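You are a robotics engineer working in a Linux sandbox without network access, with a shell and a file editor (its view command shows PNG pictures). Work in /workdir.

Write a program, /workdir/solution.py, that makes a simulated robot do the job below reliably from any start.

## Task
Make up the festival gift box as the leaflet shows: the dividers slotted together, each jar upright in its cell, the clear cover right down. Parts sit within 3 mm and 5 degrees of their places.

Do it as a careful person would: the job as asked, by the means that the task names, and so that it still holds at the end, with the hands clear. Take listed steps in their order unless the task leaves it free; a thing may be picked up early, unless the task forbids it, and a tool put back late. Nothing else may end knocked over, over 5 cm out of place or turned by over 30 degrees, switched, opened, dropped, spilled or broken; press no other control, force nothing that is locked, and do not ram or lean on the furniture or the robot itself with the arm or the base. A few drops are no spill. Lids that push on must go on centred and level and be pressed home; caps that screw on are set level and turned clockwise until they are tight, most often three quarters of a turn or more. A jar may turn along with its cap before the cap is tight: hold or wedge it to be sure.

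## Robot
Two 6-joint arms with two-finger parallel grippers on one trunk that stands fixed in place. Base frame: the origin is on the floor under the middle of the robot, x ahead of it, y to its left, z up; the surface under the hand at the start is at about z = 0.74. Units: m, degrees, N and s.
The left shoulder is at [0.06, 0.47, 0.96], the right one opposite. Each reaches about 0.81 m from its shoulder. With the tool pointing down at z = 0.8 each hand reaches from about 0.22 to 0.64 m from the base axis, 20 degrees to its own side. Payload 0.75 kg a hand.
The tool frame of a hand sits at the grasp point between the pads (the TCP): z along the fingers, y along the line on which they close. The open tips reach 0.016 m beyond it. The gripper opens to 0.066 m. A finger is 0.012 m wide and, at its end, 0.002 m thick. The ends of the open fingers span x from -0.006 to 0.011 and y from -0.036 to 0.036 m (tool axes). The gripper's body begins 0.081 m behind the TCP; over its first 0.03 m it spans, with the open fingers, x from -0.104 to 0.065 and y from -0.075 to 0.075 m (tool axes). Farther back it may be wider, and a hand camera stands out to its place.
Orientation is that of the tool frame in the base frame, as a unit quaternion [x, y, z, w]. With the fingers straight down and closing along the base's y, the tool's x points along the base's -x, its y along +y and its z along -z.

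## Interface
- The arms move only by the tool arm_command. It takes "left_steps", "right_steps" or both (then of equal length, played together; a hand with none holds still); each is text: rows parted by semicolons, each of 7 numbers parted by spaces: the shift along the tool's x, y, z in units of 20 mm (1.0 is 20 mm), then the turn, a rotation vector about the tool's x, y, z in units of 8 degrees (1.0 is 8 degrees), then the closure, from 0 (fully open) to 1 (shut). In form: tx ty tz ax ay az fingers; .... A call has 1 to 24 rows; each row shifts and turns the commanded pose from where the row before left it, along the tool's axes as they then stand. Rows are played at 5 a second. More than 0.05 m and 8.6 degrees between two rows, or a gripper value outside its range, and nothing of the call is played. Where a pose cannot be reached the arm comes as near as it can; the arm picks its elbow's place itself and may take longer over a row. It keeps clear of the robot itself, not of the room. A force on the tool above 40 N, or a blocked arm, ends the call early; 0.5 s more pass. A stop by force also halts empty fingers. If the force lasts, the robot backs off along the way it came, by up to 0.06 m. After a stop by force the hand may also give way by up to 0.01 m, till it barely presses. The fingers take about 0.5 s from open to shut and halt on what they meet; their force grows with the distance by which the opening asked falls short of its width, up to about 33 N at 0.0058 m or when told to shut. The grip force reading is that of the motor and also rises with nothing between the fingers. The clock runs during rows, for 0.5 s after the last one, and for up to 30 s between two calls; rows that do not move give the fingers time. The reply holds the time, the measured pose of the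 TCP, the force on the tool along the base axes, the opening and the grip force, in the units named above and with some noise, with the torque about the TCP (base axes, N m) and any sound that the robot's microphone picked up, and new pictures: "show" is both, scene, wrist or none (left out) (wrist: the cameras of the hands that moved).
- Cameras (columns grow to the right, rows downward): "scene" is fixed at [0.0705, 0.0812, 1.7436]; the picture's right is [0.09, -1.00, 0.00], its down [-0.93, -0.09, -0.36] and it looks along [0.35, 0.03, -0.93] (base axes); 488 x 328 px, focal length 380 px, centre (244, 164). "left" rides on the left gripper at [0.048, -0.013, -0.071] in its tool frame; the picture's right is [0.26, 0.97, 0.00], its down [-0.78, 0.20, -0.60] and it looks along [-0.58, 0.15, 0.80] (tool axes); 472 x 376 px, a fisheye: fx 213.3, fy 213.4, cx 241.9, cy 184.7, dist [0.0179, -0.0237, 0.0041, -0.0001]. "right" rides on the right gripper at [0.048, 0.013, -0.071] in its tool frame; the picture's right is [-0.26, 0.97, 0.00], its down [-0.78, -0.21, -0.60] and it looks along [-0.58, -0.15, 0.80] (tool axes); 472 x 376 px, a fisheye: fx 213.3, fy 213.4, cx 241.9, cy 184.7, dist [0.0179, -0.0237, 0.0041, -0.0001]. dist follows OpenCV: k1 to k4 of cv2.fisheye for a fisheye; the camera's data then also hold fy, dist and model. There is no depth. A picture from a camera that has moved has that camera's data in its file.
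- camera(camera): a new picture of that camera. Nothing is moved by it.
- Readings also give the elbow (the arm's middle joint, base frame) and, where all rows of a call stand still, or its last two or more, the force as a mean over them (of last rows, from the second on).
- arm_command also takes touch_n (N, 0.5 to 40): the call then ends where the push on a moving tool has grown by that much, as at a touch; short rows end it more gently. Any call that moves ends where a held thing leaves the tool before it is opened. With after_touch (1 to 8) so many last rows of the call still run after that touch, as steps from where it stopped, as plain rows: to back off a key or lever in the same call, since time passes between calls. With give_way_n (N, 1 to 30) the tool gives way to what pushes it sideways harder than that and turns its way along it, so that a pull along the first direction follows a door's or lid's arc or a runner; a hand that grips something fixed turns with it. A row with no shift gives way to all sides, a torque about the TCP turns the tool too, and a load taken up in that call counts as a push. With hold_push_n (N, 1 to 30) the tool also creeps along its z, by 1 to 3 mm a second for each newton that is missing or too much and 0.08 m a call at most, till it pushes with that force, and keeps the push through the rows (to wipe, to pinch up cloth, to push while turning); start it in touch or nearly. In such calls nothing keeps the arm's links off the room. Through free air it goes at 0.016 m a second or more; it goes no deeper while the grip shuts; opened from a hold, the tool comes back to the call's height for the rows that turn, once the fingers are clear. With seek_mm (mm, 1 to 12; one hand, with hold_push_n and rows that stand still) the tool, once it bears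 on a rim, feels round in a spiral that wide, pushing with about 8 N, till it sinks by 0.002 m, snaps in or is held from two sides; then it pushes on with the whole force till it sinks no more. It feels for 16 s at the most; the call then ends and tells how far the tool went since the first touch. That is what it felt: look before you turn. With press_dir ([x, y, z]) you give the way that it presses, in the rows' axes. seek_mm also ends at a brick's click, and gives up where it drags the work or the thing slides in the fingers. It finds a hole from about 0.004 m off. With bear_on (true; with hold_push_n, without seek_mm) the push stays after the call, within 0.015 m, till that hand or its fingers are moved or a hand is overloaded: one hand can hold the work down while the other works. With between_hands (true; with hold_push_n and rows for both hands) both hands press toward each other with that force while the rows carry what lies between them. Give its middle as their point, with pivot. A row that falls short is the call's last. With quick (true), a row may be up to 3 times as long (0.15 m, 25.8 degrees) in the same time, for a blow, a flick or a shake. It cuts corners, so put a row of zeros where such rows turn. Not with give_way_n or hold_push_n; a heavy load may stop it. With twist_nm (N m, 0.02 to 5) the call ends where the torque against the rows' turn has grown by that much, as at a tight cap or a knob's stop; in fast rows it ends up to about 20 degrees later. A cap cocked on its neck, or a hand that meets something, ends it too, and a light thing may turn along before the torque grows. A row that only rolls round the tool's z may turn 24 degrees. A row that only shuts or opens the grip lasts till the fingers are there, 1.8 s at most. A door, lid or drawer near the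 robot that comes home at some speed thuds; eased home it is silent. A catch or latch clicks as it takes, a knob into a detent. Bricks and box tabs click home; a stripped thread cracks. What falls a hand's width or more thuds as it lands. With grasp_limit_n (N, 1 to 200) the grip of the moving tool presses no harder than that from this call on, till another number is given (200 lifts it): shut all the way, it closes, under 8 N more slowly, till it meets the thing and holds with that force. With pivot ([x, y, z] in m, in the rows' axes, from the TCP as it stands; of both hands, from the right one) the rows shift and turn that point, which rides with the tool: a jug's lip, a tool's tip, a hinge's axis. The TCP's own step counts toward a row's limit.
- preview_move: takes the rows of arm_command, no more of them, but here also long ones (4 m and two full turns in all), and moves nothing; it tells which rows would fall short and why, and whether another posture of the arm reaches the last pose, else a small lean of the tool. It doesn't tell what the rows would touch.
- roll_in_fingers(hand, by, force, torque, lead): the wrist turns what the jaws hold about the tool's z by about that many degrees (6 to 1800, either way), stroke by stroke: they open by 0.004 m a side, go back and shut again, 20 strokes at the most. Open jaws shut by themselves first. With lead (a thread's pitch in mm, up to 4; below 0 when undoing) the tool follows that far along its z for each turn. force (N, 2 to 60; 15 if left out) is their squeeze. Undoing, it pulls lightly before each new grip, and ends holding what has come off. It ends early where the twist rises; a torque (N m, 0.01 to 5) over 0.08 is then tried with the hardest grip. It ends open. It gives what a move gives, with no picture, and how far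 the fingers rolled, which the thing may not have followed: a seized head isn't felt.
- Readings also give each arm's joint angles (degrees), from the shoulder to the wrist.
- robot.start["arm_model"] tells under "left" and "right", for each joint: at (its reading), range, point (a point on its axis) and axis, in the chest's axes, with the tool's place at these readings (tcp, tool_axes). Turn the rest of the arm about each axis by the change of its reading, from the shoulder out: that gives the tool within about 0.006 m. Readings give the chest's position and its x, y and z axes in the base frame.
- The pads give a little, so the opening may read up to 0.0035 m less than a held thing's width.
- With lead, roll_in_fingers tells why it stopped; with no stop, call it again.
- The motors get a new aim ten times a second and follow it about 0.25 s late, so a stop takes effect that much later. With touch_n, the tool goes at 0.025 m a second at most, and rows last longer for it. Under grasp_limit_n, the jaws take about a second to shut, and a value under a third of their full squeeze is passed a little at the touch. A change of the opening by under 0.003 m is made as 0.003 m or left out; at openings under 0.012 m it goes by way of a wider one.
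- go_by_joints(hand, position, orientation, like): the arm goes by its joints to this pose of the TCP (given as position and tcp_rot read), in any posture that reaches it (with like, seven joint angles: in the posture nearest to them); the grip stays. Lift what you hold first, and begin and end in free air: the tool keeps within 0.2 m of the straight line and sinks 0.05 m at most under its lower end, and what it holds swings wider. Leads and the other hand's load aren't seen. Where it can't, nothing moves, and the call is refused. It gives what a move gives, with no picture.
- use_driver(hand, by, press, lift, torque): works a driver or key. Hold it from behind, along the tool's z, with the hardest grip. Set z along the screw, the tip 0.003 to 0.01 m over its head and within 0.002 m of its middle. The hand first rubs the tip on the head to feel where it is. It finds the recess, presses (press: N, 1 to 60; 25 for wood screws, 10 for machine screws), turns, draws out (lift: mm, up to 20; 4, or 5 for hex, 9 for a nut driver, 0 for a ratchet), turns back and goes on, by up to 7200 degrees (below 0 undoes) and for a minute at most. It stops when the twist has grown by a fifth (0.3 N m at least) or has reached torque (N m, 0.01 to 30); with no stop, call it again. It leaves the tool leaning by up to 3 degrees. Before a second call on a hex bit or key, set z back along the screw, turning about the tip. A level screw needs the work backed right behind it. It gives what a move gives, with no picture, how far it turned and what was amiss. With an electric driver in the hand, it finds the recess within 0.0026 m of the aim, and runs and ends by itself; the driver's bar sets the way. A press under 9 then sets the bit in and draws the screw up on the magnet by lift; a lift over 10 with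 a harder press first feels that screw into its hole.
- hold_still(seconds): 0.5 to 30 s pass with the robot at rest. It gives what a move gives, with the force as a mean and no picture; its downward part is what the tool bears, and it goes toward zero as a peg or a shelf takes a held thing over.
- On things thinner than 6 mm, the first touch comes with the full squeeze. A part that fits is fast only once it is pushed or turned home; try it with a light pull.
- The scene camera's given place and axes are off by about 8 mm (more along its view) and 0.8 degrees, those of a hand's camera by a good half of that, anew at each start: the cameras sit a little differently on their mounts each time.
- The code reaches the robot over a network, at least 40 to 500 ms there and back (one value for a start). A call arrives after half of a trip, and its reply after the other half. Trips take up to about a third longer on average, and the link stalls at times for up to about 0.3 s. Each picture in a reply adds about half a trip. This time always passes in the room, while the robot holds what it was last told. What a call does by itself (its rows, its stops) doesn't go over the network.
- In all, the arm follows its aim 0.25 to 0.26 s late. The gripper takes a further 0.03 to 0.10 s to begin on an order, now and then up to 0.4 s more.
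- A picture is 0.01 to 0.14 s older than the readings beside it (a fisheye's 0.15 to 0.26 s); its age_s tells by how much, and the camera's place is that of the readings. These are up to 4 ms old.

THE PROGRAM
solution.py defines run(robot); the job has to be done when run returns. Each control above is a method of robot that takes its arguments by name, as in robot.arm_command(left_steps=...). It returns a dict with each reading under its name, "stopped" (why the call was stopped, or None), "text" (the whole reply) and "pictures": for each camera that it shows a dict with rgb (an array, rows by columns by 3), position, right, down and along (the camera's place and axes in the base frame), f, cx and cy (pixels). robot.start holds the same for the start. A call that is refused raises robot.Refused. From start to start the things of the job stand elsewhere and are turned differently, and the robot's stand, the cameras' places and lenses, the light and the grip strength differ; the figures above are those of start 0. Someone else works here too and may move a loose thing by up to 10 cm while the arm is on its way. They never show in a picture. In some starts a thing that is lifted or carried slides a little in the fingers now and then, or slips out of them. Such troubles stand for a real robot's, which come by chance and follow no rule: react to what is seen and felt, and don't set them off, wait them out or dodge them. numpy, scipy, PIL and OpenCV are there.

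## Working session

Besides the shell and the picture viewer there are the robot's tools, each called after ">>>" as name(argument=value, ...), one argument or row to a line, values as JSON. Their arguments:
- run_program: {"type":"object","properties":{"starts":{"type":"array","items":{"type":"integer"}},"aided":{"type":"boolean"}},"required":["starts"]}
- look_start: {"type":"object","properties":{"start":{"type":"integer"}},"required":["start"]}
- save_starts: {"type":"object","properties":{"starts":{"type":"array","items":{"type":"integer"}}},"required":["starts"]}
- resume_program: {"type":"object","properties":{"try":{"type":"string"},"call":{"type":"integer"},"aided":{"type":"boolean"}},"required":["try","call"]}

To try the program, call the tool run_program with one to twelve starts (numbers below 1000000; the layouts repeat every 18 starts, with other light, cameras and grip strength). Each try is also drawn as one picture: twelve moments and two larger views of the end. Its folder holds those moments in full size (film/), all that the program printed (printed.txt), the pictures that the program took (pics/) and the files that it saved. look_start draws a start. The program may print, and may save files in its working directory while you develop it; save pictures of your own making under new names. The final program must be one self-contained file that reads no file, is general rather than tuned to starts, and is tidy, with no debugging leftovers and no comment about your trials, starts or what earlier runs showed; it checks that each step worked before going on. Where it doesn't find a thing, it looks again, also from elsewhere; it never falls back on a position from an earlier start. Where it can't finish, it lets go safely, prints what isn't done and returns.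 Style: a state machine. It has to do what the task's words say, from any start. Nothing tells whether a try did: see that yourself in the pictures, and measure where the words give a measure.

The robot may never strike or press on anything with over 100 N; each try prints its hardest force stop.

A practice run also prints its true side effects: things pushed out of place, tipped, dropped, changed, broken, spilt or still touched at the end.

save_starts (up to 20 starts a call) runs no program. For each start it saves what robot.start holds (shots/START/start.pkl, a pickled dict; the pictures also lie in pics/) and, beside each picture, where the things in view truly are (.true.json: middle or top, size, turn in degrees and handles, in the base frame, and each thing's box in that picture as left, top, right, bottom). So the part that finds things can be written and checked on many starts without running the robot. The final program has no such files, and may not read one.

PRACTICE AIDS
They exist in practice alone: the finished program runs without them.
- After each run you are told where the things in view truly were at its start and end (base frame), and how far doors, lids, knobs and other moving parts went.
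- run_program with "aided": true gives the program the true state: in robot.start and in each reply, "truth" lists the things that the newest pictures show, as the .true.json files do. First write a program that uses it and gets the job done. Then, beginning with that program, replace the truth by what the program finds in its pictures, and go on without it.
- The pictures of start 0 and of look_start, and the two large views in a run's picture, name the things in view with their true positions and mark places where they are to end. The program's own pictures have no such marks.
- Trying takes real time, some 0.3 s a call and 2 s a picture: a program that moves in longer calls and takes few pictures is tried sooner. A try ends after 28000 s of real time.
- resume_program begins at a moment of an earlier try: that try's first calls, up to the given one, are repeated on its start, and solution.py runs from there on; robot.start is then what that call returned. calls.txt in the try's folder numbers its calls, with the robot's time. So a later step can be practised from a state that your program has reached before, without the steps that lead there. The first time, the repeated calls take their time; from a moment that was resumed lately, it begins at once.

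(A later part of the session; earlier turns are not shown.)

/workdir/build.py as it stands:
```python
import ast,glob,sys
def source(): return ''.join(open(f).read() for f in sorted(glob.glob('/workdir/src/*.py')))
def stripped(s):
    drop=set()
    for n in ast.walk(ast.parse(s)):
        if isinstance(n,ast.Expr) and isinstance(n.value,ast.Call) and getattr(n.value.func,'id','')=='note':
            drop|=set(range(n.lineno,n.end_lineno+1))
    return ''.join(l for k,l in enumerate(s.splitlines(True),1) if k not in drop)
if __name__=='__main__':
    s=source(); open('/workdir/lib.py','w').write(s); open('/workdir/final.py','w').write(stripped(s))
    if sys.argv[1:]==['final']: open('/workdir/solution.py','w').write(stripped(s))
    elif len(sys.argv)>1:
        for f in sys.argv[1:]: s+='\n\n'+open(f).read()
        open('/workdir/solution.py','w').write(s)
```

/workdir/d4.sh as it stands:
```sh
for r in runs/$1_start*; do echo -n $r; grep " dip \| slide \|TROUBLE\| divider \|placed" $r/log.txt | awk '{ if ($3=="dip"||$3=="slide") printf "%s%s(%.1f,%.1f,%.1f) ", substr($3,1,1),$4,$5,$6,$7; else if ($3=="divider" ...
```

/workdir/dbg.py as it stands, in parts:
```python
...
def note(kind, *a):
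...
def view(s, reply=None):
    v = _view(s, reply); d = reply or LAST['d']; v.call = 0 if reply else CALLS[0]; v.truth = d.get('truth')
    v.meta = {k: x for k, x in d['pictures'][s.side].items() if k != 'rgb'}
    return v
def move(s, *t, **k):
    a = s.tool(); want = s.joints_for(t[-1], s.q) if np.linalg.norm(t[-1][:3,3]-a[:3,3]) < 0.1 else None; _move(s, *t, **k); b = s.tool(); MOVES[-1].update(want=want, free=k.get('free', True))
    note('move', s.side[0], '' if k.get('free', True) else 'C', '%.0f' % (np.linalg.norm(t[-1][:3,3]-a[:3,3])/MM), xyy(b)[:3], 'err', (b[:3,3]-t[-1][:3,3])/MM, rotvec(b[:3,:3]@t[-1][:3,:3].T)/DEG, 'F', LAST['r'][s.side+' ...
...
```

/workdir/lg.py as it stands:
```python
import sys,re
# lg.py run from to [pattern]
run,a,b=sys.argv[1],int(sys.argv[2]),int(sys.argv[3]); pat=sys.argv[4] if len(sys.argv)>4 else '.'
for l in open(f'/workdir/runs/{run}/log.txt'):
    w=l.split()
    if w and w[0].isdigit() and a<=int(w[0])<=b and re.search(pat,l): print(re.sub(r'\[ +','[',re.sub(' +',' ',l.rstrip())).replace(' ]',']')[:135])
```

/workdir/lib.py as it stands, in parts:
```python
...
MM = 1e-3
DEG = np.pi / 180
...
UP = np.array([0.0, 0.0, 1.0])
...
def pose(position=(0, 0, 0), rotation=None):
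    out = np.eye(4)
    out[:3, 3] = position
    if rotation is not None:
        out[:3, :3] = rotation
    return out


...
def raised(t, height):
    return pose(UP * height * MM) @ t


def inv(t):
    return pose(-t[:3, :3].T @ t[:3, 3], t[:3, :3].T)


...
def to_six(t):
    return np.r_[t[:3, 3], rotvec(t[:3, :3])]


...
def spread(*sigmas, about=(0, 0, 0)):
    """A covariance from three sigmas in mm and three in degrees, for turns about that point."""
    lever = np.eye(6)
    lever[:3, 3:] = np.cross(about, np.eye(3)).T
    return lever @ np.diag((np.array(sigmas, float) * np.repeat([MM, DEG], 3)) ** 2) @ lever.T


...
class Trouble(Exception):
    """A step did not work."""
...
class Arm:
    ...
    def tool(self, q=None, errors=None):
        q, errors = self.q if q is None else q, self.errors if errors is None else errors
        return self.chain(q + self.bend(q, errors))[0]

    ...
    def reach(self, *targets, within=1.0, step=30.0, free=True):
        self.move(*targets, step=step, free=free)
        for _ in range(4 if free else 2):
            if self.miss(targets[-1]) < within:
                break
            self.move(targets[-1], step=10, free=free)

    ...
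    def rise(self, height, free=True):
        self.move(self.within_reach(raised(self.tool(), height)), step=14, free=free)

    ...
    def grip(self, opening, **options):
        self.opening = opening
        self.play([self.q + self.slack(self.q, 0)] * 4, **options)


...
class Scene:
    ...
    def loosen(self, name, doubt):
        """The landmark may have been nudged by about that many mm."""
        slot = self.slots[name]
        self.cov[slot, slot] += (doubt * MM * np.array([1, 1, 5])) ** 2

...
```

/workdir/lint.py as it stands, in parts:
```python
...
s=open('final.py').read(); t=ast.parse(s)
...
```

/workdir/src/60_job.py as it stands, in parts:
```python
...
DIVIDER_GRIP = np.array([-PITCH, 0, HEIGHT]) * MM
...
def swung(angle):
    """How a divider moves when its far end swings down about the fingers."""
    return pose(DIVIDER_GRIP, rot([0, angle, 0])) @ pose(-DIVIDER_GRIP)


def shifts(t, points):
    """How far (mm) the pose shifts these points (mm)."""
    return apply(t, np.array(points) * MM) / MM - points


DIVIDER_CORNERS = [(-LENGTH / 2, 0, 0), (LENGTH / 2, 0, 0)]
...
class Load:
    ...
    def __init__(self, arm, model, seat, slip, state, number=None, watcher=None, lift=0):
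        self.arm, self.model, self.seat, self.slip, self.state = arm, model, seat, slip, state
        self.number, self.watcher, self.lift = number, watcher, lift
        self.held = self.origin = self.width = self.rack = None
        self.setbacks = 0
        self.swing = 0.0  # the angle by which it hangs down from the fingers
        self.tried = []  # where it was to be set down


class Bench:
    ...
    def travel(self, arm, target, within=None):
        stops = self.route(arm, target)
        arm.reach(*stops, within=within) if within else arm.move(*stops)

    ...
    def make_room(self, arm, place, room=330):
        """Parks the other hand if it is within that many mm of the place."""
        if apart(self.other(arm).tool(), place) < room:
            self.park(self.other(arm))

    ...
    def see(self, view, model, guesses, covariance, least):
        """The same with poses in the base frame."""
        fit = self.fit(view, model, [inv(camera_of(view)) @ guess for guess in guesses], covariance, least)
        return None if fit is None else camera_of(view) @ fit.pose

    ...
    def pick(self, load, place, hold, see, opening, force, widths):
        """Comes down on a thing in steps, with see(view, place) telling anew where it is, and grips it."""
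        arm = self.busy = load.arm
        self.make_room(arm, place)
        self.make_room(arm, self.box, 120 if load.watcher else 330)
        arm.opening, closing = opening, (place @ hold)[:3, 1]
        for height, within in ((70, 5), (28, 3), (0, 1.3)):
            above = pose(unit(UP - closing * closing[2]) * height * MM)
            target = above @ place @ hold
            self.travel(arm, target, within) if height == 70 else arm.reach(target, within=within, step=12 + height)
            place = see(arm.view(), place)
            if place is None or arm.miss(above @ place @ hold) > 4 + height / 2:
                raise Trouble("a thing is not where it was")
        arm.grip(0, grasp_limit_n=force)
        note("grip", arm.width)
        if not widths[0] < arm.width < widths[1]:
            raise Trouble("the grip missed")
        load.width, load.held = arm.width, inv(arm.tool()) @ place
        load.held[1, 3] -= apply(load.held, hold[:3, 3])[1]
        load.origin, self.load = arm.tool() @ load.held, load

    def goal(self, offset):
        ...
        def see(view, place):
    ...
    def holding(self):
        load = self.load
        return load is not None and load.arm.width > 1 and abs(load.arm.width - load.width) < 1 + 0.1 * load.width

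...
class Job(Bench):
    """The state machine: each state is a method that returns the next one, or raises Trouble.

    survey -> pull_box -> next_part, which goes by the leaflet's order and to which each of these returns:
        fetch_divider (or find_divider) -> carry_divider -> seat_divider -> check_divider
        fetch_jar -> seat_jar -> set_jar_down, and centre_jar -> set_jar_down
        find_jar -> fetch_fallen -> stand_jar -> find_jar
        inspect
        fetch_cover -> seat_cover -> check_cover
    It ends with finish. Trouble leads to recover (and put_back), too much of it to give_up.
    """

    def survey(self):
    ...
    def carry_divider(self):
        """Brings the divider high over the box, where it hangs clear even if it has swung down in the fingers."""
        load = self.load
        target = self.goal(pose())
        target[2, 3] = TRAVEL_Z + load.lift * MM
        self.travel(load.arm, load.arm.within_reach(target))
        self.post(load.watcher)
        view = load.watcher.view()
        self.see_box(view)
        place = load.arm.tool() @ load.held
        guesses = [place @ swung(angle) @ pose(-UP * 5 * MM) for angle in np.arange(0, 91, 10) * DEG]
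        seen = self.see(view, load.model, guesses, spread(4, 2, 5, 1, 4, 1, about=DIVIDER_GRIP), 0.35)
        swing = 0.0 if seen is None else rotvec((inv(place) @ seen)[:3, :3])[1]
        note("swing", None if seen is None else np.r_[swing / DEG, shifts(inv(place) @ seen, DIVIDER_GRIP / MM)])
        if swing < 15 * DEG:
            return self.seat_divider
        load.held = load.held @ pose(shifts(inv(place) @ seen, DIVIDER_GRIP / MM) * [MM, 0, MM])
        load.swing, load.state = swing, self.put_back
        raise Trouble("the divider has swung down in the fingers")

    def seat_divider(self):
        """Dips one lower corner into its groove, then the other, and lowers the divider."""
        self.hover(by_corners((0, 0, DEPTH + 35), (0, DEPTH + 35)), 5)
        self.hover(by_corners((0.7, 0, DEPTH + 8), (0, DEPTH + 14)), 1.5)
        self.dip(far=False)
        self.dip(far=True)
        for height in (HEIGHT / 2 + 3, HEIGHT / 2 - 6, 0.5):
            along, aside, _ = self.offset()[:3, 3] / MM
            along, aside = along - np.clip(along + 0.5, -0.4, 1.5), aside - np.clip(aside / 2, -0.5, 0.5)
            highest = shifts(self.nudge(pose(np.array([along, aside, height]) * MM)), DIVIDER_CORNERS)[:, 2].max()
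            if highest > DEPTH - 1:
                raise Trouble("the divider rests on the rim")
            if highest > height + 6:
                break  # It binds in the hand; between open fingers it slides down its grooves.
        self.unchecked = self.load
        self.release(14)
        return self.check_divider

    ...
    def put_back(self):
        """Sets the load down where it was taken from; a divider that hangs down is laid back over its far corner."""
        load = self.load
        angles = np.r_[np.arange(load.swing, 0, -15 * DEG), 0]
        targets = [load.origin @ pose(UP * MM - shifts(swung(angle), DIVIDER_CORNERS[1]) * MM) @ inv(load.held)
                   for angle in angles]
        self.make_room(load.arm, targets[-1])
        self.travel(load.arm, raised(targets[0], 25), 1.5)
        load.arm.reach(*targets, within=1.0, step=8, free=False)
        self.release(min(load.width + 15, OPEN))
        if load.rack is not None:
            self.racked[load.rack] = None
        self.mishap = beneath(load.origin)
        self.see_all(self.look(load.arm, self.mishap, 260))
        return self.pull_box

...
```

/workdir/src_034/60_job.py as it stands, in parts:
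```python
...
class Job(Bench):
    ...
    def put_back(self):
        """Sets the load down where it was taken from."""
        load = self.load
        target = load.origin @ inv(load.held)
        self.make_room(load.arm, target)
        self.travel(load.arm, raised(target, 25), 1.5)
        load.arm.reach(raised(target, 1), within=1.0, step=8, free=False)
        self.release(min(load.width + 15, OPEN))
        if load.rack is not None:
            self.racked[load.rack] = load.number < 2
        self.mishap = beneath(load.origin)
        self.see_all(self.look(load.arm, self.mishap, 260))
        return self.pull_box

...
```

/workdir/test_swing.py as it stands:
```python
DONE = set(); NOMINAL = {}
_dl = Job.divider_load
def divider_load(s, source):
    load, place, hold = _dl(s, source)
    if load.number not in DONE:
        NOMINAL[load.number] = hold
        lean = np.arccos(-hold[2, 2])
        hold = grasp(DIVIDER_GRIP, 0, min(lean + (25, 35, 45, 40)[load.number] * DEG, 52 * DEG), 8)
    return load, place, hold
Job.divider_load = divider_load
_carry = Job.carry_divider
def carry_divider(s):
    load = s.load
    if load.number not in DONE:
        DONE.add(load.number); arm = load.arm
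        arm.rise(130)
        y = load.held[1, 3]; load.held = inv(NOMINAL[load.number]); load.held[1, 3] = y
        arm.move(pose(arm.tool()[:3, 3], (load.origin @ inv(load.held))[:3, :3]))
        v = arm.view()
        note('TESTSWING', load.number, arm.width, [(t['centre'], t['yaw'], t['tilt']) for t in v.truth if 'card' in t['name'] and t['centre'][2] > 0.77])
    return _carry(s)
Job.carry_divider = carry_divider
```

>>> run_program(
  starts=[2020,2045,2021,2042],
  aided=true,
)

```text
start 2020: the program ran to its end; ended at 676 s after 315 calls; force stops 0; side effects: none; picture: runs/040_start2020/film.png
truly, at the start (base frame, m): gift box middle [0.474, 0.037, 0.757], turned -169.0 degrees; card divider middle [0.281, -0.219, 0.764], turned -91.0 degrees; card divider middle [0.316, -0.22, 0.764], turned -91.0 degrees; card divider middle [0.351, -0.221, 0.764], turned -91.0 degrees; card divider middle [0.386, -0.222, 0.764], turned -91.0 degrees; aloo sev jar middle [0.382, 0.282, 0.77], turned -117.0 degrees; ratlami sev jar middle [0.452, 0.347, 0.77], turned -80.0 degrees; aloo sev jar middle [0.316, 0.352, 0.77], turned -93.0 degrees; ratlami sev jar middle [0.311, 0.216, 0.77], turned -106.0 degrees; gathiya jar middle [0.447, 0.211, 0.77], turned -69.0 degrees; ratlami sev jar middle [0.45, 0.279, 0.77], turned -82.0 degrees; aloo sev jar middle [0.314, 0.284, 0.77], turned -95.0 degrees; ratlami sev jar middle [0.379, 0.214, 0.77], turned -108.0 degrees; aloo sev jar middle [0.384, 0.35, 0.77], turned -71.0 degrees; clear cover middle [0.504, -0.225, 0.789], turned -91.0 degrees; jar tray middle [0.382, 0.282, 0.746], turned -92.0 degrees
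truly, at the end (base frame, m): gift box middle [0.351, 0.029, 0.757], turned -179.0 degrees; card divider middle [0.352, 0.003, 0.759], turned -179.0 degrees; card divider middle [0.351, 0.056, 0.759], turned -179.0 degrees; card divider middle [0.378, 0.031, 0.759], turned -89.0 degrees; card divider middle [0.324, 0.029, 0.759], turned -89.0 degrees; aloo sev jar middle [0.382, 0.282, 0.77], turned -117.0 degrees; ratlami sev jar middle [0.452, 0.347, 0.77], turned -80.0 degrees; aloo sev jar middle [0.316, 0.352, 0.77], turned -93.0 degrees; ratlami sev jar middle [0.311, 0.216, 0.77], turned -106.0 degrees; gathiya jar middle [0.447, 0.211, 0.77], turned -69.0 degrees; ratlami sev jar middle [0.45, 0.279, 0.77], turned -82.0 degrees; aloo sev jar middle [0.314, 0.284, 0.77], turned -95.0 degrees; ratlami sev jar middle [0.379, 0.214, 0.77], turned -108.0 degrees; aloo sev jar middle [0.384, 0.35, 0.77], turned -71.0 degrees; clear cover middle [0.505, -0.226, 0.789], turned -91.0 degrees; divider board middle [0.43, -0.225, 0.749], turned -91.0 degrees
Setback: the divider has swung down in the fingers
Setback: a thing is not where it was
Setback: a thing is not where it was
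Setback: the divider has swung down in the fingers
Setback: the divider has swung down in the fingers
Setback: the divider has swung down in the fingers
The gift box is made up.
real 853 cpu 45

start 2045: the program ran to its end; ended at 407 s after 175 calls; force stops 0; side effects: none; picture: runs/040_start2045/film.png
truly, at the start (base frame, m): gift box middle [0.538, 0.042, 0.757], turned -92.0 degrees; card divider middle [0.327, -0.183, 0.764], turned -98.0 degrees; card divider middle [0.362, -0.188, 0.764], turned -98.0 degrees; card divider middle [0.397, -0.193, 0.764], turned -98.0 degrees; card divider middle [0.431, -0.198, 0.764], turned -98.0 degrees; aloo sev jar middle [0.443, 0.3, 0.77], turned -112.0 degrees; ratlami sev jar middle [0.508, 0.371, 0.77], turned -75.0 degrees; aloo sev jar middle [0.372, 0.364, 0.77], turned -88.0 degrees; ratlami sev jar middle [0.379, 0.228, 0.77], turned -101.0 degrees; gathiya jar middle [0.515, 0.235, 0.77], turned -64.0 degrees; ratlami sev jar middle [0.511, 0.303, 0.77], turned -77.0 degrees; aloo sev jar middle [0.376, 0.296, 0.77], turned -90.0 degrees; ratlami sev jar middle [0.447, 0.232, 0.77], turned -103.0 degrees; aloo sev jar middle [0.44, 0.367, 0.77], turned -66.0 degrees; clear cover middle [0.569, -0.269, 0.788], turned -16.0 degrees; divider board middle [0.476, -0.205, 0.749], turned -98.0 degrees
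truly, at the end (base frame, m): gift box middle [0.395, 0.047, 0.757], turned -83.0 degrees; card divider middle [0.347, -0.174, 0.76], turned -99.0 degrees; card divider middle [0.392, 0.074, 0.759], turned -173.0 degrees; card divider middle [0.396, -0.192, 0.764], turned -98.0 degrees; card divider middle [0.43, -0.197, 0.764], turned -98.0 degrees; aloo sev jar middle [0.443, 0.3, 0.77], turned -112.0 degrees; ratlami sev jar middle [0.508, 0.371, 0.77], turned -75.0 degrees; aloo sev jar middle [0.372, 0.364, 0.77], turned -88.0 degrees; ratlami sev jar middle [0.379, 0.228, 0.77], turned -101.0 degrees; gathiya jar middle [0.515, 0.235, 0.77], turned -64.0 degrees; ratlami sev jar middle [0.511, 0.303, 0.77], turned -77.0 degrees; aloo sev jar middle [0.376, 0.296, 0.77], turned -90.0 degrees; ratlami sev jar middle [0.447, 0.232, 0.77], turned -103.0 degrees; aloo sev jar middle [0.44, 0.367, 0.77], turned -66.0 degrees; clear cover middle [0.568, -0.27, 0.788], turned -16.0 degrees; jar tray middle [0.443, 0.3, 0.746], turned -87.0 degrees
Setback: a thing is not where it was
Setback: the divider has swung down in the fingers
Setback: a thing is not where it was
Setback: a thing is not where it was
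Setback: the divider has swung down in the fingers
Setback: a thing is not where it was
Setback: a divider has fallen flat
Setback: a divider has fallen flat
Not done: dividers
real 440 cpu 43

start 2021: the program ran to its end; ended at 377 s after 177 calls; force stops 0; side effects: none; picture: runs/040_start2021/film.png
truly, at the start (base frame, m): gift box middle [0.544, 0.041, 0.757], turned -20.0 degrees; card divider middle [0.33, -0.202, 0.764], turned -90.0 degrees; card divider middle [0.365, -0.202, 0.764], turned -90.0 degrees; card divider middle [0.4, -0.202, 0.764], turned -90.0 degrees; card divider middle [0.435, -0.203, 0.764], turned -90.0 degrees; aloo sev jar middle [0.452, 0.296, 0.77], turned -118.0 degrees; ratlami sev jar middle [0.524, 0.36, 0.77], turned -81.0 degrees; aloo sev jar middle [0.388, 0.368, 0.77], turned -94.0 degrees; ratlami sev jar middle [0.366, 0.241, 0.77], turned -7.0 degrees; gathiya jar middle [0.516, 0.224, 0.77], turned -70.0 degrees; ratlami sev jar middle [0.52, 0.292, 0.77], turned -83.0 degrees; aloo sev jar middle [0.384, 0.3, 0.77], turned -96.0 degrees; ratlami sev jar middle [0.448, 0.228, 0.77], turned -109.0 degrees; aloo sev jar middle [0.456, 0.364, 0.77], turned -72.0 degrees; clear cover middle [0.571, -0.201, 0.789], turned -176.0 degrees; divider board middle [0.48, -0.203, 0.749], turned -90.0 degrees
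truly, at the end (base frame, m): gift box middle [0.41, 0.037, 0.757], turned 5.0 degrees; card divider middle [0.292, -0.201, 0.741], turned -91.0 degrees; card divider middle [0.408, 0.064, 0.759], turned -175.0 degrees; card divider middle [0.399, -0.203, 0.764], turned -90.0 degrees; card divider middle [0.434, -0.203, 0.764], turned -90.0 degrees; aloo sev jar middle [0.452, 0.296, 0.77], turned -118.0 degrees; ratlami sev jar middle [0.524, 0.36, 0.77], turned -81.0 degrees; aloo sev jar middle [0.388, 0.368, 0.77], turned -94.0 degrees; ratlami sev jar middle [0.366, 0.241, 0.77], turned -7.0 degrees; gathiya jar middle [0.516, 0.224, 0.77], turned -70.0 degrees; ratlami sev jar middle [0.52, 0.292, 0.77], turned -83.0 degrees; aloo sev jar middle [0.384, 0.3, 0.77], turned -96.0 degrees; ratlami sev jar middle [0.448, 0.228, 0.77], turned -109.0 degrees; aloo sev jar middle [0.456, 0.364, 0.77], turned -72.0 degrees; clear cover middle [0.57, -0.201, 0.789], turned -176.0 degrees; jar tray middle [0.452, 0.296, 0.746], turned -93.0 degrees
Setback: a thing is not where it was
Setback: the divider has swung down in the fingers
Setback: a thing is not where it was
Setback: a thing is not where it was
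Setback: the divider has swung down in the fingers
Setback: a thing is not where it was
Setback: a divider has fallen flat
Setback: a divider has fallen flat
Not done: dividers
real 410 cpu 45

start 2042: the program ran to its end; ended at 392 s after 159 calls; force stops 0; side effects: none; picture: runs/040_start2042/film.png
truly, at the start (base frame, m): gift box middle [0.488, 0.042, 0.757], turned 26.0 degrees; card divider middle [0.283, -0.218, 0.764], turned -89.0 degrees; card divider middle [0.318, -0.217, 0.764], turned -89.0 degrees; card divider middle [0.353, -0.216, 0.764], turned -89.0 degrees; card divider middle [0.388, -0.215, 0.764], turned -89.0 degrees; aloo sev jar middle [0.426, 0.3, 0.77], turned -115.0 degrees; ratlami sev jar middle [0.494, 0.368, 0.77], turned -78.0 degrees; aloo sev jar middle [0.358, 0.368, 0.77], turned -91.0 degrees; ratlami sev jar middle [0.35, 0.232, 0.77], turned -134.0 degrees; gathiya jar middle [0.494, 0.232, 0.77], turned -67.0 degrees; ratlami sev jar middle [0.494, 0.3, 0.77], turned -80.0 degrees; aloo sev jar middle [0.358, 0.3, 0.77], turned -93.0 degrees; ratlami sev jar middle [0.426, 0.232, 0.77], turned -106.0 degrees; aloo sev jar middle [0.426, 0.368, 0.77], turned -69.0 degrees; clear cover middle [0.506, -0.212, 0.789], turned -89.0 degrees; jar tray middle [0.426, 0.3, 0.746], turned -90.0 degrees
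truly, at the end (base frame, m): gift box middle [0.365, 0.051, 0.757], turned 6.0 degrees; card divider middle [0.303, -0.215, 0.76], turned -89.0 degrees; card divider middle [0.362, 0.077, 0.759], turned -174.0 degrees; card divider middle [0.353, -0.215, 0.764], turned -89.0 degrees; card divider middle [0.388, -0.214, 0.764], turned -89.0 degrees; aloo sev jar middle [0.426, 0.3, 0.77], turned -115.0 degrees; ratlami sev jar middle [0.494, 0.368, 0.77], turned -78.0 degrees; aloo sev jar middle [0.358, 0.368, 0.77], turned -91.0 degrees; ratlami sev jar middle [0.35, 0.232, 0.77], turned -134.0 degrees; gathiya jar middle [0.494, 0.232, 0.77], turned -67.0 degrees; ratlami sev jar middle [0.494, 0.3, 0.77], turned -80.0 degrees; aloo sev jar middle [0.358, 0.3, 0.77], turned -93.0 degrees; ratlami sev jar middle [0.426, 0.232, 0.77], turned -106.0 degrees; aloo sev jar middle [0.426, 0.368, 0.77], turned -69.0 degrees; clear cover middle [0.507, -0.211, 0.789], turned -89.0 degrees; jar tray middle [0.426, 0.3, 0.746], turned -90.0 degrees
Setback: the divider has swung down in the fingers
Setback: a thing is not where it was
Setback: a thing is not where it was
Setback: a thing is not where it was
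Setback: a divider has fallen flat
Setback: a divider has fallen flat
Not done: dividers
real 413 cpu 43
```

```bash
cd /workdir && grep -h "TESTSWING\| swing" runs/040_*/log.txt | cut -c1-200; python3 - <<'E'
p='src/60_job.py'; s=open(p).read()
def rep(a,b,n=1):
    global s
    assert s.count(a)==n,(a,s.count(a)); s=s.replace(a,b)
rep('''        """Sets the load down where it was taken from; a divider that hangs down is laid back over its far corner."""
        load = self.load
        angles = np.r_[np.arange(load.swing, 0, -15 * DEG), 0]
        targets = [load.origin @ pose(UP * MM - shifts(swung(angle), DIVIDER_CORNERS[1]) * MM) @ inv(load.held)
                   for angle in angles]
        self.make_room(load.arm, targets[-1])
        self.travel(load.arm, raised(targets[0], 25), 1.5)
        load.arm.reach(*targets, within=1.0, step=8, free=False)
''','''        """Sets the load down where it was taken from."""
        load = self.load
        target = load.origin @ inv(load.held)
        self.make_room(load.arm, target)
        self.travel(load.arm, raised(target, 25), 1.5)
        load.arm.reach(raised(target, 1), within=1.0, step=8, free=False)
''')
old=s[s.index('        guesses = [place @ swung(angle) @'):s.index('    def seat_divider(self):')]
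rep(old,'''        guesses = [place @ swung(angle) @ pose(UP * up * MM) for angle in np.arange(0, 91, 10) * DEG for up in (-7, 3)]
        seen = self.see(view, load.model, guesses, spread(4, 2, 4, 1, 4, 1, about=DIVIDER_GRIP), 0.35)
        slip = pose() if seen is None else inv(place) @ seen
        load.held = load.held @ pose(shifts(slip, DIVIDER_GRIP / MM) * [MM, 0, MM])
        load.swing = to_six(slip)[4]
        note("swing", seen is not None, load.swing / DEG, shifts(slip, DIVIDER_GRIP / MM))
        if load.swing > 15 * DEG:
            load.state = self.regrip_divider
            raise Trouble("the divider has swung down in the fingers")
        load.held = load.held @ swung(load.swing)
        return self.seat_divider

    def regrip_divider(self):
        """Lays the divider back over its far corner and grips it anew; the fingers stay round it, so it cannot fall."""
        load, arm = self.load, self.load.arm
        targets = [load.origin @ pose((UP * 5 - shifts(swung(angle), DIVIDER_CORNERS[1])) * MM) @ inv(load.held)
                   for angle in np.linspace(load.swing, 0, 5)]
        load.state = self.carry_divider
        self.travel(arm, raised(targets[0], 25), 1.5)
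        arm.move(*targets, step=8, free=False)
        arm.grip(8)
        arm.reach(load.taken, within=1.3, step=8, free=False)
        arm.grip(0)
        load.held = inv(load.taken) @ load.origin
        if not self.holding():
            raise Trouble("the grip missed")
        self.scene.loosen("board", 3)
        arm.rise(22, free=False)
        return self.carry_divider

''')
rep('''        self.held = self.origin = self.width = self.rack = None
''','''        self.held = self.width = self.rack = None
        self.origin = self.taken = None  # its pose and the tool's when it was gripped
''')
rep('''        load.origin, self.load = arm.tool() @ load.held, load
''','''        load.origin, load.taken, self.load = arm.tool() @ load.held, arm.tool(), load
''')
rep('-> carry_divider -> seat_divider -> check_divider','-> carry_divider (and regrip_divider) -> seat_divider -> check_divider')
open(p,'w').write(s)
p='test_swing.py'; s=open(p).read()
rep("        v = arm.view()\n","        load.taken = load.origin @ inv(load.held); v = arm.view()\n")
open(p,'w').write(s)
E
python3 build.py dbg.py only_div.py test_swing.py; python3 lint.py
```

```text
40 106 TESTSWING 0 2.1 [([0.28, -0.231, 0.892], -92.0, 24)]
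44 117 swing [24.74  2.6  -0.56 -5.57]
67 174 swing [-0.14  2.19 -2.09 -1.11]
126 297 TESTSWING 1 2.1 [([0.287, -0.245, 0.89], -93.0, 35)]
129 305 swing [35.28 -1.38 -0.5  -4.57]
153 363 swing [ 0.49  0.48 -1.28  0.68]
194 436 TESTSWING 2 2.1 [([0.353, -0.252, 0.884], -92.0, 136)]
196 441 swing [43.32 -0.99 -1.16 -1.8 ]
220 498 swing [-0.46 -0.73 -1.66 -0.87]
262 572 TESTSWING 3 2.1 [([0.354, -0.251, 0.889], -93.0, 138)]
264 576 swing [41.76  1.67 -0.4   0.54]
285 629 swing [ 2.49 -6.27 -0.44  6.85]
48 110 TESTSWING 0 2.0 [([0.331, -0.22, 0.892], -92.0, 25)]
51 119 swing [25.12  0.67 -1.09 -2.68]
73 166 swing [-0.21  2.03 -1.15  1.63]
134 269 TESTSWING 1 2.0 [([0.334, -0.23, 0.885], -92.0, 34)]
136 274 swing [34.93 -0.87 -0.72 -3.02]
47 119 TESTSWING 0 1.6 [([0.289, -0.243, 0.879], -89.0, 28)]
50 129 swing [ 28.92  -3.89   0.18 -12.94]
74 191 swing [ 0.38  1.95 -1.39 -1.63]
50 119 TESTSWING 0 1.8 [([0.331, -0.2, 0.892], -99.0, 24)]
53 128 swing [24.89  1.98 -0.55 -3.83]
76 180 swing [ 4.84  3.54 -1.38 -0.11]
135 294 TESTSWING 1 1.8 [([0.323, -0.234, 0.859], -100.0, 69)]
137 300 swing [69.42 -6.   -0.32 -1.71]
unused local search_board _before
unused local masks view
undefined []
```

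>>> run_program(
  starts=[2045,2021,2042,2020],
  aided=true,
)

```text
start 2045: the program ran to its end; ended at 590 s after 285 calls; force stops 0; side effects: none; picture: runs/041_start2045/film.png
truly, at the start (base frame, m): gift box middle [0.538, 0.042, 0.757], turned -92.0 degrees; card divider middle [0.327, -0.183, 0.764], turned -98.0 degrees; card divider middle [0.362, -0.188, 0.764], turned -98.0 degrees; card divider middle [0.397, -0.193, 0.764], turned -98.0 degrees; card divider middle [0.431, -0.198, 0.764], turned -98.0 degrees; aloo sev jar middle [0.443, 0.3, 0.77], turned -112.0 degrees; ratlami sev jar middle [0.508, 0.371, 0.77], turned -75.0 degrees; aloo sev jar middle [0.372, 0.364, 0.77], turned -88.0 degrees; ratlami sev jar middle [0.379, 0.228, 0.77], turned -101.0 degrees; gathiya jar middle [0.515, 0.235, 0.77], turned -64.0 degrees; ratlami sev jar middle [0.511, 0.303, 0.77], turned -77.0 degrees; aloo sev jar middle [0.376, 0.296, 0.77], turned -90.0 degrees; ratlami sev jar middle [0.447, 0.232, 0.77], turned -103.0 degrees; aloo sev jar middle [0.44, 0.367, 0.77], turned -66.0 degrees; clear cover middle [0.569, -0.269, 0.788], turned -16.0 degrees; divider board middle [0.476, -0.205, 0.749], turned -98.0 degrees
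truly, at the end (base frame, m): gift box middle [0.395, 0.047, 0.757], turned -82.0 degrees; card divider middle [0.392, 0.073, 0.759], turned -172.0 degrees; card divider middle [0.399, 0.02, 0.759], turned -172.0 degrees; card divider middle [0.369, 0.043, 0.759], turned -82.0 degrees; card divider middle [0.421, 0.051, 0.759], turned -82.0 degrees; aloo sev jar middle [0.443, 0.3, 0.77], turned -112.0 degrees; ratlami sev jar middle [0.508, 0.371, 0.77], turned -75.0 degrees; aloo sev jar middle [0.372, 0.364, 0.77], turned -88.0 degrees; ratlami sev jar middle [0.379, 0.228, 0.77], turned -101.0 degrees; gathiya jar middle [0.515, 0.235, 0.77], turned -64.0 degrees; ratlami sev jar middle [0.511, 0.303, 0.77], turned -77.0 degrees; aloo sev jar middle [0.376, 0.296, 0.77], turned -90.0 degrees; ratlami sev jar middle [0.447, 0.232, 0.77], turned -103.0 degrees; aloo sev jar middle [0.44, 0.367, 0.77], turned -66.0 degrees; clear cover middle [0.568, -0.27, 0.788], turned -16.0 degrees; divider board middle [0.475, -0.204, 0.749], turned -98.0 degrees
Setback: the divider has swung down in the fingers
Setback: the divider has swung down in the fingers
Setback: a thing is not where it was
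Setback: a thing is not where it was
Setback: the divider has swung down in the fingers
Setback: the divider has swung down in the fingers
The gift box is made up.
real 730 cpu 54

start 2021: the program ran to its end; ended at 468 s after 267 calls; force stops 0; side effects: none; picture: runs/041_start2021/film.png
truly, at the start (base frame, m): gift box middle [0.544, 0.041, 0.757], turned -20.0 degrees; card divider middle [0.33, -0.202, 0.764], turned -90.0 degrees; card divider middle [0.365, -0.202, 0.764], turned -90.0 degrees; card divider middle [0.4, -0.202, 0.764], turned -90.0 degrees; card divider middle [0.435, -0.203, 0.764], turned -90.0 degrees; aloo sev jar middle [0.452, 0.296, 0.77], turned -118.0 degrees; ratlami sev jar middle [0.524, 0.36, 0.77], turned -81.0 degrees; aloo sev jar middle [0.388, 0.368, 0.77], turned -94.0 degrees; ratlami sev jar middle [0.366, 0.241, 0.77], turned -7.0 degrees; gathiya jar middle [0.516, 0.224, 0.77], turned -70.0 degrees; ratlami sev jar middle [0.52, 0.292, 0.77], turned -83.0 degrees; aloo sev jar middle [0.384, 0.3, 0.77], turned -96.0 degrees; ratlami sev jar middle [0.448, 0.228, 0.77], turned -109.0 degrees; aloo sev jar middle [0.456, 0.364, 0.77], turned -72.0 degrees; clear cover middle [0.571, -0.201, 0.789], turned -176.0 degrees; divider board middle [0.48, -0.203, 0.749], turned -90.0 degrees
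truly, at the end (base frame, m): 
Setback: the divider has swung down in the fingers
Setback: the divider has swung down in the fingers
Setback: the divider has swung down in the fingers
Setback: the divider has swung down in the fingers
The gift box is made up.
real 640 cpu 47

start 2042: the program ran to its end; ended at 589 s after 276 calls; force stops 0; side effects: none; picture: runs/041_start2042/film.png
truly, at the start (base frame, m): gift box middle [0.488, 0.042, 0.757], turned 26.0 degrees; card divider middle [0.283, -0.218, 0.764], turned -89.0 degrees; card divider middle [0.318, -0.217, 0.764], turned -89.0 degrees; card divider middle [0.353, -0.216, 0.764], turned -89.0 degrees; card divider middle [0.388, -0.215, 0.764], turned -89.0 degrees; aloo sev jar middle [0.426, 0.3, 0.77], turned -115.0 degrees; ratlami sev jar middle [0.494, 0.368, 0.77], turned -78.0 degrees; aloo sev jar middle [0.358, 0.368, 0.77], turned -91.0 degrees; ratlami sev jar middle [0.35, 0.232, 0.77], turned -134.0 degrees; gathiya jar middle [0.494, 0.232, 0.77], turned -67.0 degrees; ratlami sev jar middle [0.494, 0.3, 0.77], turned -80.0 degrees; aloo sev jar middle [0.358, 0.3, 0.77], turned -93.0 degrees; ratlami sev jar middle [0.426, 0.232, 0.77], turned -106.0 degrees; aloo sev jar middle [0.426, 0.368, 0.77], turned -69.0 degrees; clear cover middle [0.506, -0.212, 0.789], turned -89.0 degrees; jar tray middle [0.426, 0.3, 0.746], turned -90.0 degrees
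truly, at the end (base frame, m): gift box middle [0.359, 0.04, 0.757], turned 6.0 degrees; card divider middle [0.356, 0.066, 0.759], turned -174.0 degrees; card divider middle [0.362, 0.014, 0.759], turned -174.0 degrees; card divider middle [0.333, 0.037, 0.759], turned -84.0 degrees; card divider middle [0.385, 0.043, 0.759], turned -84.0 degrees; aloo sev jar middle [0.426, 0.3, 0.77], turned -115.0 degrees; ratlami sev jar middle [0.494, 0.368, 0.77], turned -78.0 degrees; aloo sev jar middle [0.358, 0.368, 0.77], turned -91.0 degrees; ratlami sev jar middle [0.35, 0.232, 0.77], turned -134.0 degrees; gathiya jar middle [0.494, 0.232, 0.77], turned -67.0 degrees; ratlami sev jar middle [0.494, 0.3, 0.77], turned -80.0 degrees; aloo sev jar middle [0.358, 0.3, 0.77], turned -93.0 degrees; ratlami sev jar middle [0.426, 0.232, 0.77], turned -106.0 degrees; aloo sev jar middle [0.426, 0.368, 0.77], turned -69.0 degrees; clear cover middle [0.51, -0.21, 0.789], turned -87.0 degrees; divider board middle [0.431, -0.214, 0.749], turned -89.0 degrees
Setback: the divider has swung down in the fingers
Setback: the divider has swung down in the fingers
Setback: the divider has swung down in the fingers
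Setback: the divider has swung down in the fingers
The gift box is made up.
real 768 cpu 48

start 2020: the program ran to its end; ended at 559 s after 263 calls; force stops 0; side effects: none; picture: runs/041_start2020/film.png
truly, at the start (base frame, m): gift box middle [0.474, 0.037, 0.757], turned -169.0 degrees; card divider middle [0.281, -0.219, 0.764], turned -91.0 degrees; card divider middle [0.316, -0.22, 0.764], turned -91.0 degrees; card divider middle [0.351, -0.221, 0.764], turned -91.0 degrees; card divider middle [0.386, -0.222, 0.764], turned -91.0 degrees; aloo sev jar middle [0.382, 0.282, 0.77], turned -117.0 degrees; ratlami sev jar middle [0.452, 0.347, 0.77], turned -80.0 degrees; aloo sev jar middle [0.316, 0.352, 0.77], turned -93.0 degrees; ratlami sev jar middle [0.311, 0.216, 0.77], turned -106.0 degrees; gathiya jar middle [0.447, 0.211, 0.77], turned -69.0 degrees; ratlami sev jar middle [0.45, 0.279, 0.77], turned -82.0 degrees; aloo sev jar middle [0.314, 0.284, 0.77], turned -95.0 degrees; ratlami sev jar middle [0.379, 0.214, 0.77], turned -108.0 degrees; aloo sev jar middle [0.384, 0.35, 0.77], turned -71.0 degrees; clear cover middle [0.504, -0.225, 0.789], turned -91.0 degrees; jar tray middle [0.382, 0.282, 0.746], turned -92.0 degrees
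truly, at the end (base frame, m): 
Setback: the divider has swung down in the fingers
Setback: the divider has swung down in the fingers
Setback: the divider has swung down in the fingers
Setback: the divider has swung down in the fingers
The gift box is made up.
real 739 cpu 47
```

```bash
cd /workdir && grep -h "TESTSWING\| swing" runs/041_*/log.txt | cut -c1-100 | awk '{printf "%s | ", $0; if (NR%3==0) print ""}' | cut -c1-230; python3 - <<'E'
import glob,re,numpy as np
for f in sorted(glob.glob('/workdir/runs/041_*/log.txt')):
    st=None; m=[]
    for l in open(f):
        w=l.split()
        if len(w)>3 and w[2]=='state':
            st=w[3]
            if st=='regrip_divider': m.append(0)
        if st=='regrip_divider' and len(w)>3 and w[2]=='move':
            F=eval(l[l.index(' F ')+3:]); m[-1]=max(m[-1],round(float(np.linalg.norm(F)),1))
    print(f[-24:],m)
E
sh d4.sh 041 | cut -c1-200
```

```text
39 104 TESTSWING 0 2.1 [([0.285, -0.236, 0.891], -93.0, 25)] | 43 115 swing True 25.03 [ 2.62 -0.71 -5.93] | 55 151 swing True 3.29 [-2.64 -1.6   5.63] | 
108 242 TESTSWING 1 2.1 [([0.316, -0.242, 0.884], -93.0, 34)] | 111 250 swing True 34.87 [-0.83 -0.13 -4.09] | 125 288 swing True 2.41 [-0.13 -1.28  5.92] | 
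163 357 TESTSWING 2 2.1 [([0.35, -0.249, 0.88], -92.0, 136)] | 165 362 swing True 44.59 [-1.13 -2.02 -2.47] | 178 397 swing True 2.75 [-2.78 -1.07  5.2 ] | 
217 467 TESTSWING 3 2.1 [([0.382, -0.248, 0.882], -92.0, 141)] | 219 472 swing True 40.92 [ 0.75 -0.06 -3.54] | 234 511 swing True 2.87 [-4.87 -1.03  5.12] | 
40 92 TESTSWING 0 2.0 [([0.333, -0.219, 0.891], -91.0, 25)] | 43 100 swing True 24.78 [ 1.99 -0.21 -4.19] | 57 134 swing True 3.49 [-0.14 -1.47  6.85] | 
105 202 TESTSWING 1 2.0 [([0.366, -0.225, 0.883], -92.0, 34)] | 107 207 swing True 34.56 [ 0.18 -0.55 -3.54] | 123 243 swing True 2.99 [-1.98 -1.01  5.45] | 
167 305 TESTSWING 2 2.0 [([0.4, -0.229, 0.885], -91.0, 137)] | 169 309 swing True 43.72 [-2.24 -1.76 -1.65] | 180 338 swing True 3.45 [-6.02 -1.37  6.63] | 
221 396 TESTSWING 3 2.0 [([0.434, -0.224, 0.888], -91.0, 150)] | 223 400 swing True 30.83 [ 0.81 -0.42 -4.83] | 234 429 swing True 3.2 [-2.91 -1.17  5.96] | 
42 109 TESTSWING 0 2.0 [([0.289, -0.236, 0.894], -90.0, 25)] | 45 118 swing True 26.73 [ 1.8  -0.08 -5.35] | 60 159 swing True 6.79 [ 3.64 -1.06  6.95] | 
105 240 TESTSWING 1 2.0 [([0.323, -0.24, 0.887], -90.0, 34)] | 107 247 swing True 34.72 [ 0.43  0.17 -4.1 ] | 122 287 swing True 3.51 [-2.11 -1.12  7.47] | 
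164 363 TESTSWING 2 2.0 [([0.353, -0.244, 0.879], -90.0, 137)] | 166 368 swing True 43.12 [-2.11 -1.33 -3.09] | 180 406 swing True 3.14 [-6.23 -0.57  6.1 ] | 
221 483 TESTSWING 3 2.0 [([0.388, -0.242, 0.885], -90.0, 141)] | 223 488 swing True 40.0 [ 2.44 -0.11 -3.63] | 239 528 swing True 3.18 [-5.26 -0.17  5.79] | 
42 104 TESTSWING 0 1.8 [([0.33, -0.199, 0.895], -99.0, 24)] | 45 113 swing True 25.17 [ 0.81 -1.16 -3.77] | 56 144 swing True 0.71 [-1.26 -2.36 -0.28] | 
99 216 TESTSWING 1 1.8 [([0.364, -0.211, 0.886], -99.0, 34)] | 101 221 swing True 35.01 [ 0.18 -0.53 -3.23] | 116 258 swing True 0.47 [-2.46 -1.51 -0.03] | 
187 399 TESTSWING 2 1.8 [([0.398, -0.225, 0.88], -100.0, 137)] | 189 403 swing True 44.53 [ 0.04  0.36 -0.43] | 201 436 swing True 3.32 [-7.12 -1.14  5.77] | 
245 512 TESTSWING 3 1.6 [([0.427, -0.242, 0.87], -98.0, 133)] | 247 517 swing True 47.61 [ -5.55  -0.29 -11.16] | 258 549 swing True 3.09 [-2.93 -1.7   4.71] | 
ns/041_start2020/log.txt [12.3, 8.3, 9.7, 5.0]
ns/041_start2021/log.txt [3.0, 3.2, 4.0, 3.6]
ns/041_start2042/log.txt [10.5, 9.8, 7.6, 11.5]
ns/041_start2045/log.txt [2.1, 3.2, 6.7, 6.5]
runs/041_start2020
  [27 right]: TROUBLE(swung down) d0(0.7,2.7,29.1) d0(0.8,-0.6,28.3) d0(1.1,-1.8,24.8) d1(0.7,-1.1,20.7) 
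  [96 right]: TROUBLE(swung down) d0(1.4,-0.5,26.3) d1(-0.6,-0.9,22.7) 
  [151 right]: TROUBLE(swung down) d0(0.6,-0.2,25.6) d1(1.0,0.6,23.6) 
  [206 right]: TROUBLE(swung down) d0(1.8,-0.0,24.7) d1(-0.9,1.3,20.9) 
runs/041_start2021
  [28 right]: TROUBLE(swung down) d0(1.7,0.8,29.0) d0(0.2,-0.7,25.2) d1(0.1,-1.0,23.9) 
  [93 right]: TROUBLE(swung down) d0(1.1,0.3,23.2) d1(-0.4,-0.4,20.5) 
  [155 right]: TROUBLE(swung down) d0(0.1,-0.1,23.7) d1(0.1,0.2,24.0) 
  [210 right]: TROUBLE(swung down) d0(1.0,0.0,27.2) d0(0.9,-0.6,25.5) d1(-1.7,-1.1,23.2) 
runs/041_start2042
  [28 right]: TROUBLE(swung down) d0(1.2,-0.9,23.7) d1(0.4,-1.5,22.4) 
  [92 right]: TROUBLE(swung down) d0(-0.1,0.2,23.1) d1(0.5,0.4,23.2) 
  [151 right]: TROUBLE(swung down) d0(-0.1,-0.3,23.9) d1(-0.9,0.2,23.4) 
  [209 right]: TROUBLE(swung down) d0(2.0,-1.6,30.0) d0(0.3,0.3,24.7) d1(-0.0,1.8,22.7) 
runs/041_start2045
  [28 right]: TROUBLE(swung down) d0(-0.0,0.1,23.5) d1(0.3,-0.1,23.0) 
  [87 right]: TROUBLE(swung down) d0(0.2,-0.2,24.6) d1(-0.8,-0.3,21.5) 
  [145 right]: TROUBLE(not where) 
  [160 right]: TROUBLE(not where) 
  [173 right]: TROUBLE(swung down) d0(-0.1,0.1,23.6) d1(-1.6,-0.4,24.5) 
  [233 right]: TROUBLE(swung down) d0(1.8,0.7,23.2) d1(-0.1,1.1,22.3) 
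```

```bash
cd /workdir && python3 - <<'E'
import glob,re,collections
tot=collections.Counter()
for f in sorted(glob.glob('runs/0*/log.txt')):
    r=f.split('/')[1]; st=None; n=collections.Counter()
    for l in open(f):
        w=l.split()
        if len(w)>3 and w[2]=='state':
            if st and st.startswith('fetch_') and w[3].startswith(('seat_','carry_')): n[st]+=1
            st=w[3]
        if len(w)>3 and w[2]=='STOP' and 'left the tool' in l: print(r,w[0],st,dict(n),' '.join(w[3:7]))
    tot+=n; tot['runs']+=1
print(tot)
E
grep -l "left the tool" runs/0*/printed.txt | wc -l; ls -d runs/0*_start* | wc -l
```

```text
016_start6 492 seat_cover {'fetch_divider': 4, 'fetch_jar': 9, 'fetch_cover': 1} stopped in row 6
019_start23 300 seat_jar {'fetch_divider': 4, 'fetch_jar': 2} stopped in row 6
019_start23 379 seat_jar {'fetch_divider': 4, 'fetch_jar': 5} stopped in row 6
019_start6 558 seat_cover {'fetch_divider': 4, 'fetch_jar': 9, 'fetch_cover': 1} stopped in row 13
022_start204 389 seat_jar {'fetch_divider': 4, 'fetch_jar': 7} stopped in row 20
022_start205 227 seat_jar {'fetch_divider': 4, 'fetch_jar': 2} stopped in row 6
022_start205 378 seat_jar {'fetch_divider': 4, 'fetch_jar': 8} stopped in row 8
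023_start3 609 stand_jar {'fetch_divider': 4, 'fetch_jar': 11} stopped in row 8
027_start1 300 stand_jar {'fetch_divider': 4, 'fetch_jar': 2} stopped in row 7
027_start7 197 seat_jar {'fetch_divider': 4, 'fetch_jar': 1} stopped in row 8
028_start13 274 fetch_fallen {'fetch_divider': 4, 'fetch_jar': 2} stopped in row 7
028_start14 87 seat_divider {'fetch_divider': 2} stopped in row 6
032_start223 479 fetch_cover {'fetch_divider': 4, 'fetch_jar': 9} stopped in row 9
033_start233 540 stand_jar {'fetch_divider': 4, 'fetch_jar': 8} stopped in row 7
033_start236 352 stand_jar {'fetch_divider': 4, 'fetch_jar': 5} stopped in row 13
033_start237 516 seat_jar {'fetch_divider': 4, 'fetch_jar': 6} stopped in row 6
033_start238 465 seat_jar {'fetch_divider': 4, 'fetch_jar': 7} stopped in row 6
033_start239 88 seat_divider {'fetch_divider': 2} stopped in row 6
Counter({'fetch_jar': 837, 'fetch_divider': 581, 'runs': 152, 'fetch_cover': 70})
17
177
```

```bash
cd /workdir && cat skip.py test_drop.py; for r in 016_start6 019_start6 032_start223; do echo $r; tail -5 runs/$r/printed.txt | cut -c1-200; done; python3 lg.py 032_start223 470 540 'state|Cover|TROUBLE|grip|placed' | cut -c1-140 | head -50
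```

```text
_init = Job.__init__
def init(s, robot):
    _init(s, robot); s.seated = [0, 1, 2, 3]
Job.__init__ = init
DONE = set()
_seat = Job.seat_jar
def seat_jar(s):
    n = s.load.number
    if n in (1, 3, 5, 7) and n not in DONE:
        DONE.add(n); arm = s.load.arm
        rng = np.random.RandomState(int(abs(s.start['left_ft_force'][0] * 1000 + s.box[0, 3] * 1e5)) + n)
        kind = rng.choice(['box', 'box', 'tray', 'path'])
        here = arm.tool()[:3, 3]
        p = {'box': s.box[:3, 3] + np.r_[rng.uniform(-0.06, 0.06, 2), 0], 'tray': here + np.r_[rng.uniform(-0.04, 0.04, 2), 0],
             'path': here + rng.uniform(0.2, 0.8) * (s.box[:3, 3] - here)}[kind]
        p[2] = TRAVEL_Z
        s.travel(arm, arm.within_reach(pose(p, arm.tool()[:3, :3])))
        if kind != 'box' or rng.rand() < 0.3:
            for k in range(20):
                ax = rng.uniform(0, 2 * np.pi); t = pose(arm.tool()[:3, 3], rot(np.array([np.cos(ax), np.sin(ax), 0]) * 38 * DEG) @ arm.tool()[:3, :3])
                if arm.stretch(t) < REACH and t[2, 2] < -0.65 and arm.has_way([t]): arm.move(t); break
        arm.grip(60); note('TESTDROP', kind, p / MM); s.arms[0].robot.hold_still(seconds=1.5); raise Trouble('test drop ' + kind)
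    return _seat(s)
Job.seat_jar = seat_jar
016_start6
Setback: a thing is not where it was
Setback: a thing is not where it was
Setback: the right arm was stopped: stopped in row 6 (right hand): the held thing left the tool; the commanded pose is now the measured one
Not done: the cover is not right down
real 1049 cpu 92
019_start6
Setback: the box is not where it was
Setback: the box is not where it was
Setback: the right arm was stopped: stopped in row 13 (right hand): the held thing left the tool; the commanded pose is now the measured one
The gift box is made up.
real 1455 cpu 172
032_start223
Setback: the right arm was stopped: stopped in row 9 (right hand): the held thing left the tool; the commanded pose is now the measured one
The gift box is made up.
real 1239 cpu 81
472 859 see r Cover: sh 0.74 sup 146 sur 0.4 [-1.76 -0.06 -2.17 0.29 -0.27 0.05] [493.5 -250.8 748.8 -3.5]
474 862 see r Cover: sh 0.77 sup 137 sur 0.0 [-0.04 -0.18 0.46 0.05 -0.03 0.] [493.5 -251. 749.2 -3.5]
477 866 see r Cover: sh 0.78 sup 135 sur 0.1 [0. 0.12 0.92 -0.03 0.06 0.05] [493.5 -250.8 750.1 -3.5]
478 868 grip 38.9
479 871 STOP stopped in row 9 (right hand): the held thing left the tool; the commanded pose is now the measured one t: 871.1 | left_po
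479 871 TROUBLE the right arm was stopped: stopped in row 9 (right hand): the held thing left the tool; the commanded pose is now the m
479 871 state recover
483 877 see r Cover: sh 0.78 sup 163 sur 0.1 [1.22 -0.33 -1.71 -0.03 0.05 -0.57] [491.2 -250.4 748.3 -3.6]
483 877 see r Cover: sh 0.78 sup 162 sur 26.4 [15.61 10.38 -36.6 -0.07 0.07 -0.58] [491.1 -250.5 748.4 -3.6]
485 882 see r Cover: sh 0.72 sup 150 sur 0.0 [0.4 -0.12 -1.03 -0.18 0.22 -0.44] [490.4 -250.1 749. -3.4]
485 882 see r Cover: sh 0.42 sup 84 sur 15.3 [-4.07 14.14 -21.43 0.59 6.54 0.] [481.7 -253.2 763.6 -3.]
487 889 see r Cover: sh 0.80 sup 171 sur 0.1 [1.51 -0.97 -1.27 -0.02 0.04 -0.37] [491.5 -251. 748.7 -3.4]
487 889 see r Cover: sh 0.80 sup 170 sur 26.6 [19.2 -5.01 -36.19 0.01 0.06 -0.36] [491.4 -251. 748.8 -3.4]
487 889 state pull_box
487 889 state next_part
487 889 state inspect
492 905 state next_part
492 905 state fetch_cover
495 915 see r Cover: sh 0.75 sup 147 sur 0.0 [0.24 0.68 0.1 0. -0.11 -0.09] [491.7 -250.4 748.8 -3.5]
497 918 see r Cover: sh 0.76 sup 134 sur 0.1 [-0.85 -0.44 0.79 -0.09 0.06 -0.06] [490.9 -250.8 749.6 -3.5]
499 921 see r Cover: sh 0.74 sup 130 sur 0.1 [1.03 0.3 0.62 0.04 -0.17 0.05] [491.9 -250.5 750.2 -3.5]
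500 923 grip 38.9
501 925 state seat_cover
503 931 see r Cover: sh 0.71 sup 98 sur 3.4 [-1.05 -1.63 -4.65 -0.04 0.27 0.21] [341.4 41.2 813.1 4.3]
509 941 see r Cover: sh 0.70 sup 95 sur 0.0 [0.04 0. -0.04 -0. 0.03 0.02] [341.1 46.9 783.9 4.2]
511 944 see r Cover: sh 0.70 sup 93 sur 0.1 [0.4 0.38 0.11 0.3 -0.31 -0.07] [340.7 45.1 765. 4.]
513 948 see r Cover: sh 0.70 sup 95 sur 0.0 [0.09 0.13 -0.05 0.15 -0.11 0.04] [340.5 45. 752.5 4.]
515 951 see r Cover: sh 0.68 sup 94 sur 0.0 [-0.17 0.32 0.03 0.2 0.11 0.08] [340.9 47.1 745.5 4.1]
517 956 state check_cover
518 956 see r Cover: sh 0.78 sup 142 sur 0.2 [0.36 1. 0.56 0.34 -0.04 0.09] [340.9 46.7 744.7 4.2]
518 956 see r Cover: sh 0.78 sup 143 sur 18.0 [0.35 1.05 -16.9 0.32 -0.04 0.09] [340.9 46.7 744.7 4.2]
518 956 see r Cover: sh 0.07 sup 11 sur 3.0 [0. -3.05 -2.43 3.79 -0.21 -0.03] [340.9 42.6 776.7 4.1]
518 956 placed [0.5 0.87 -0.03 0.22 0.86 1.03 0.5 1.14 0.09 0.22 1.14 1.15]
518 956 state next_part
518 956 state finish
```

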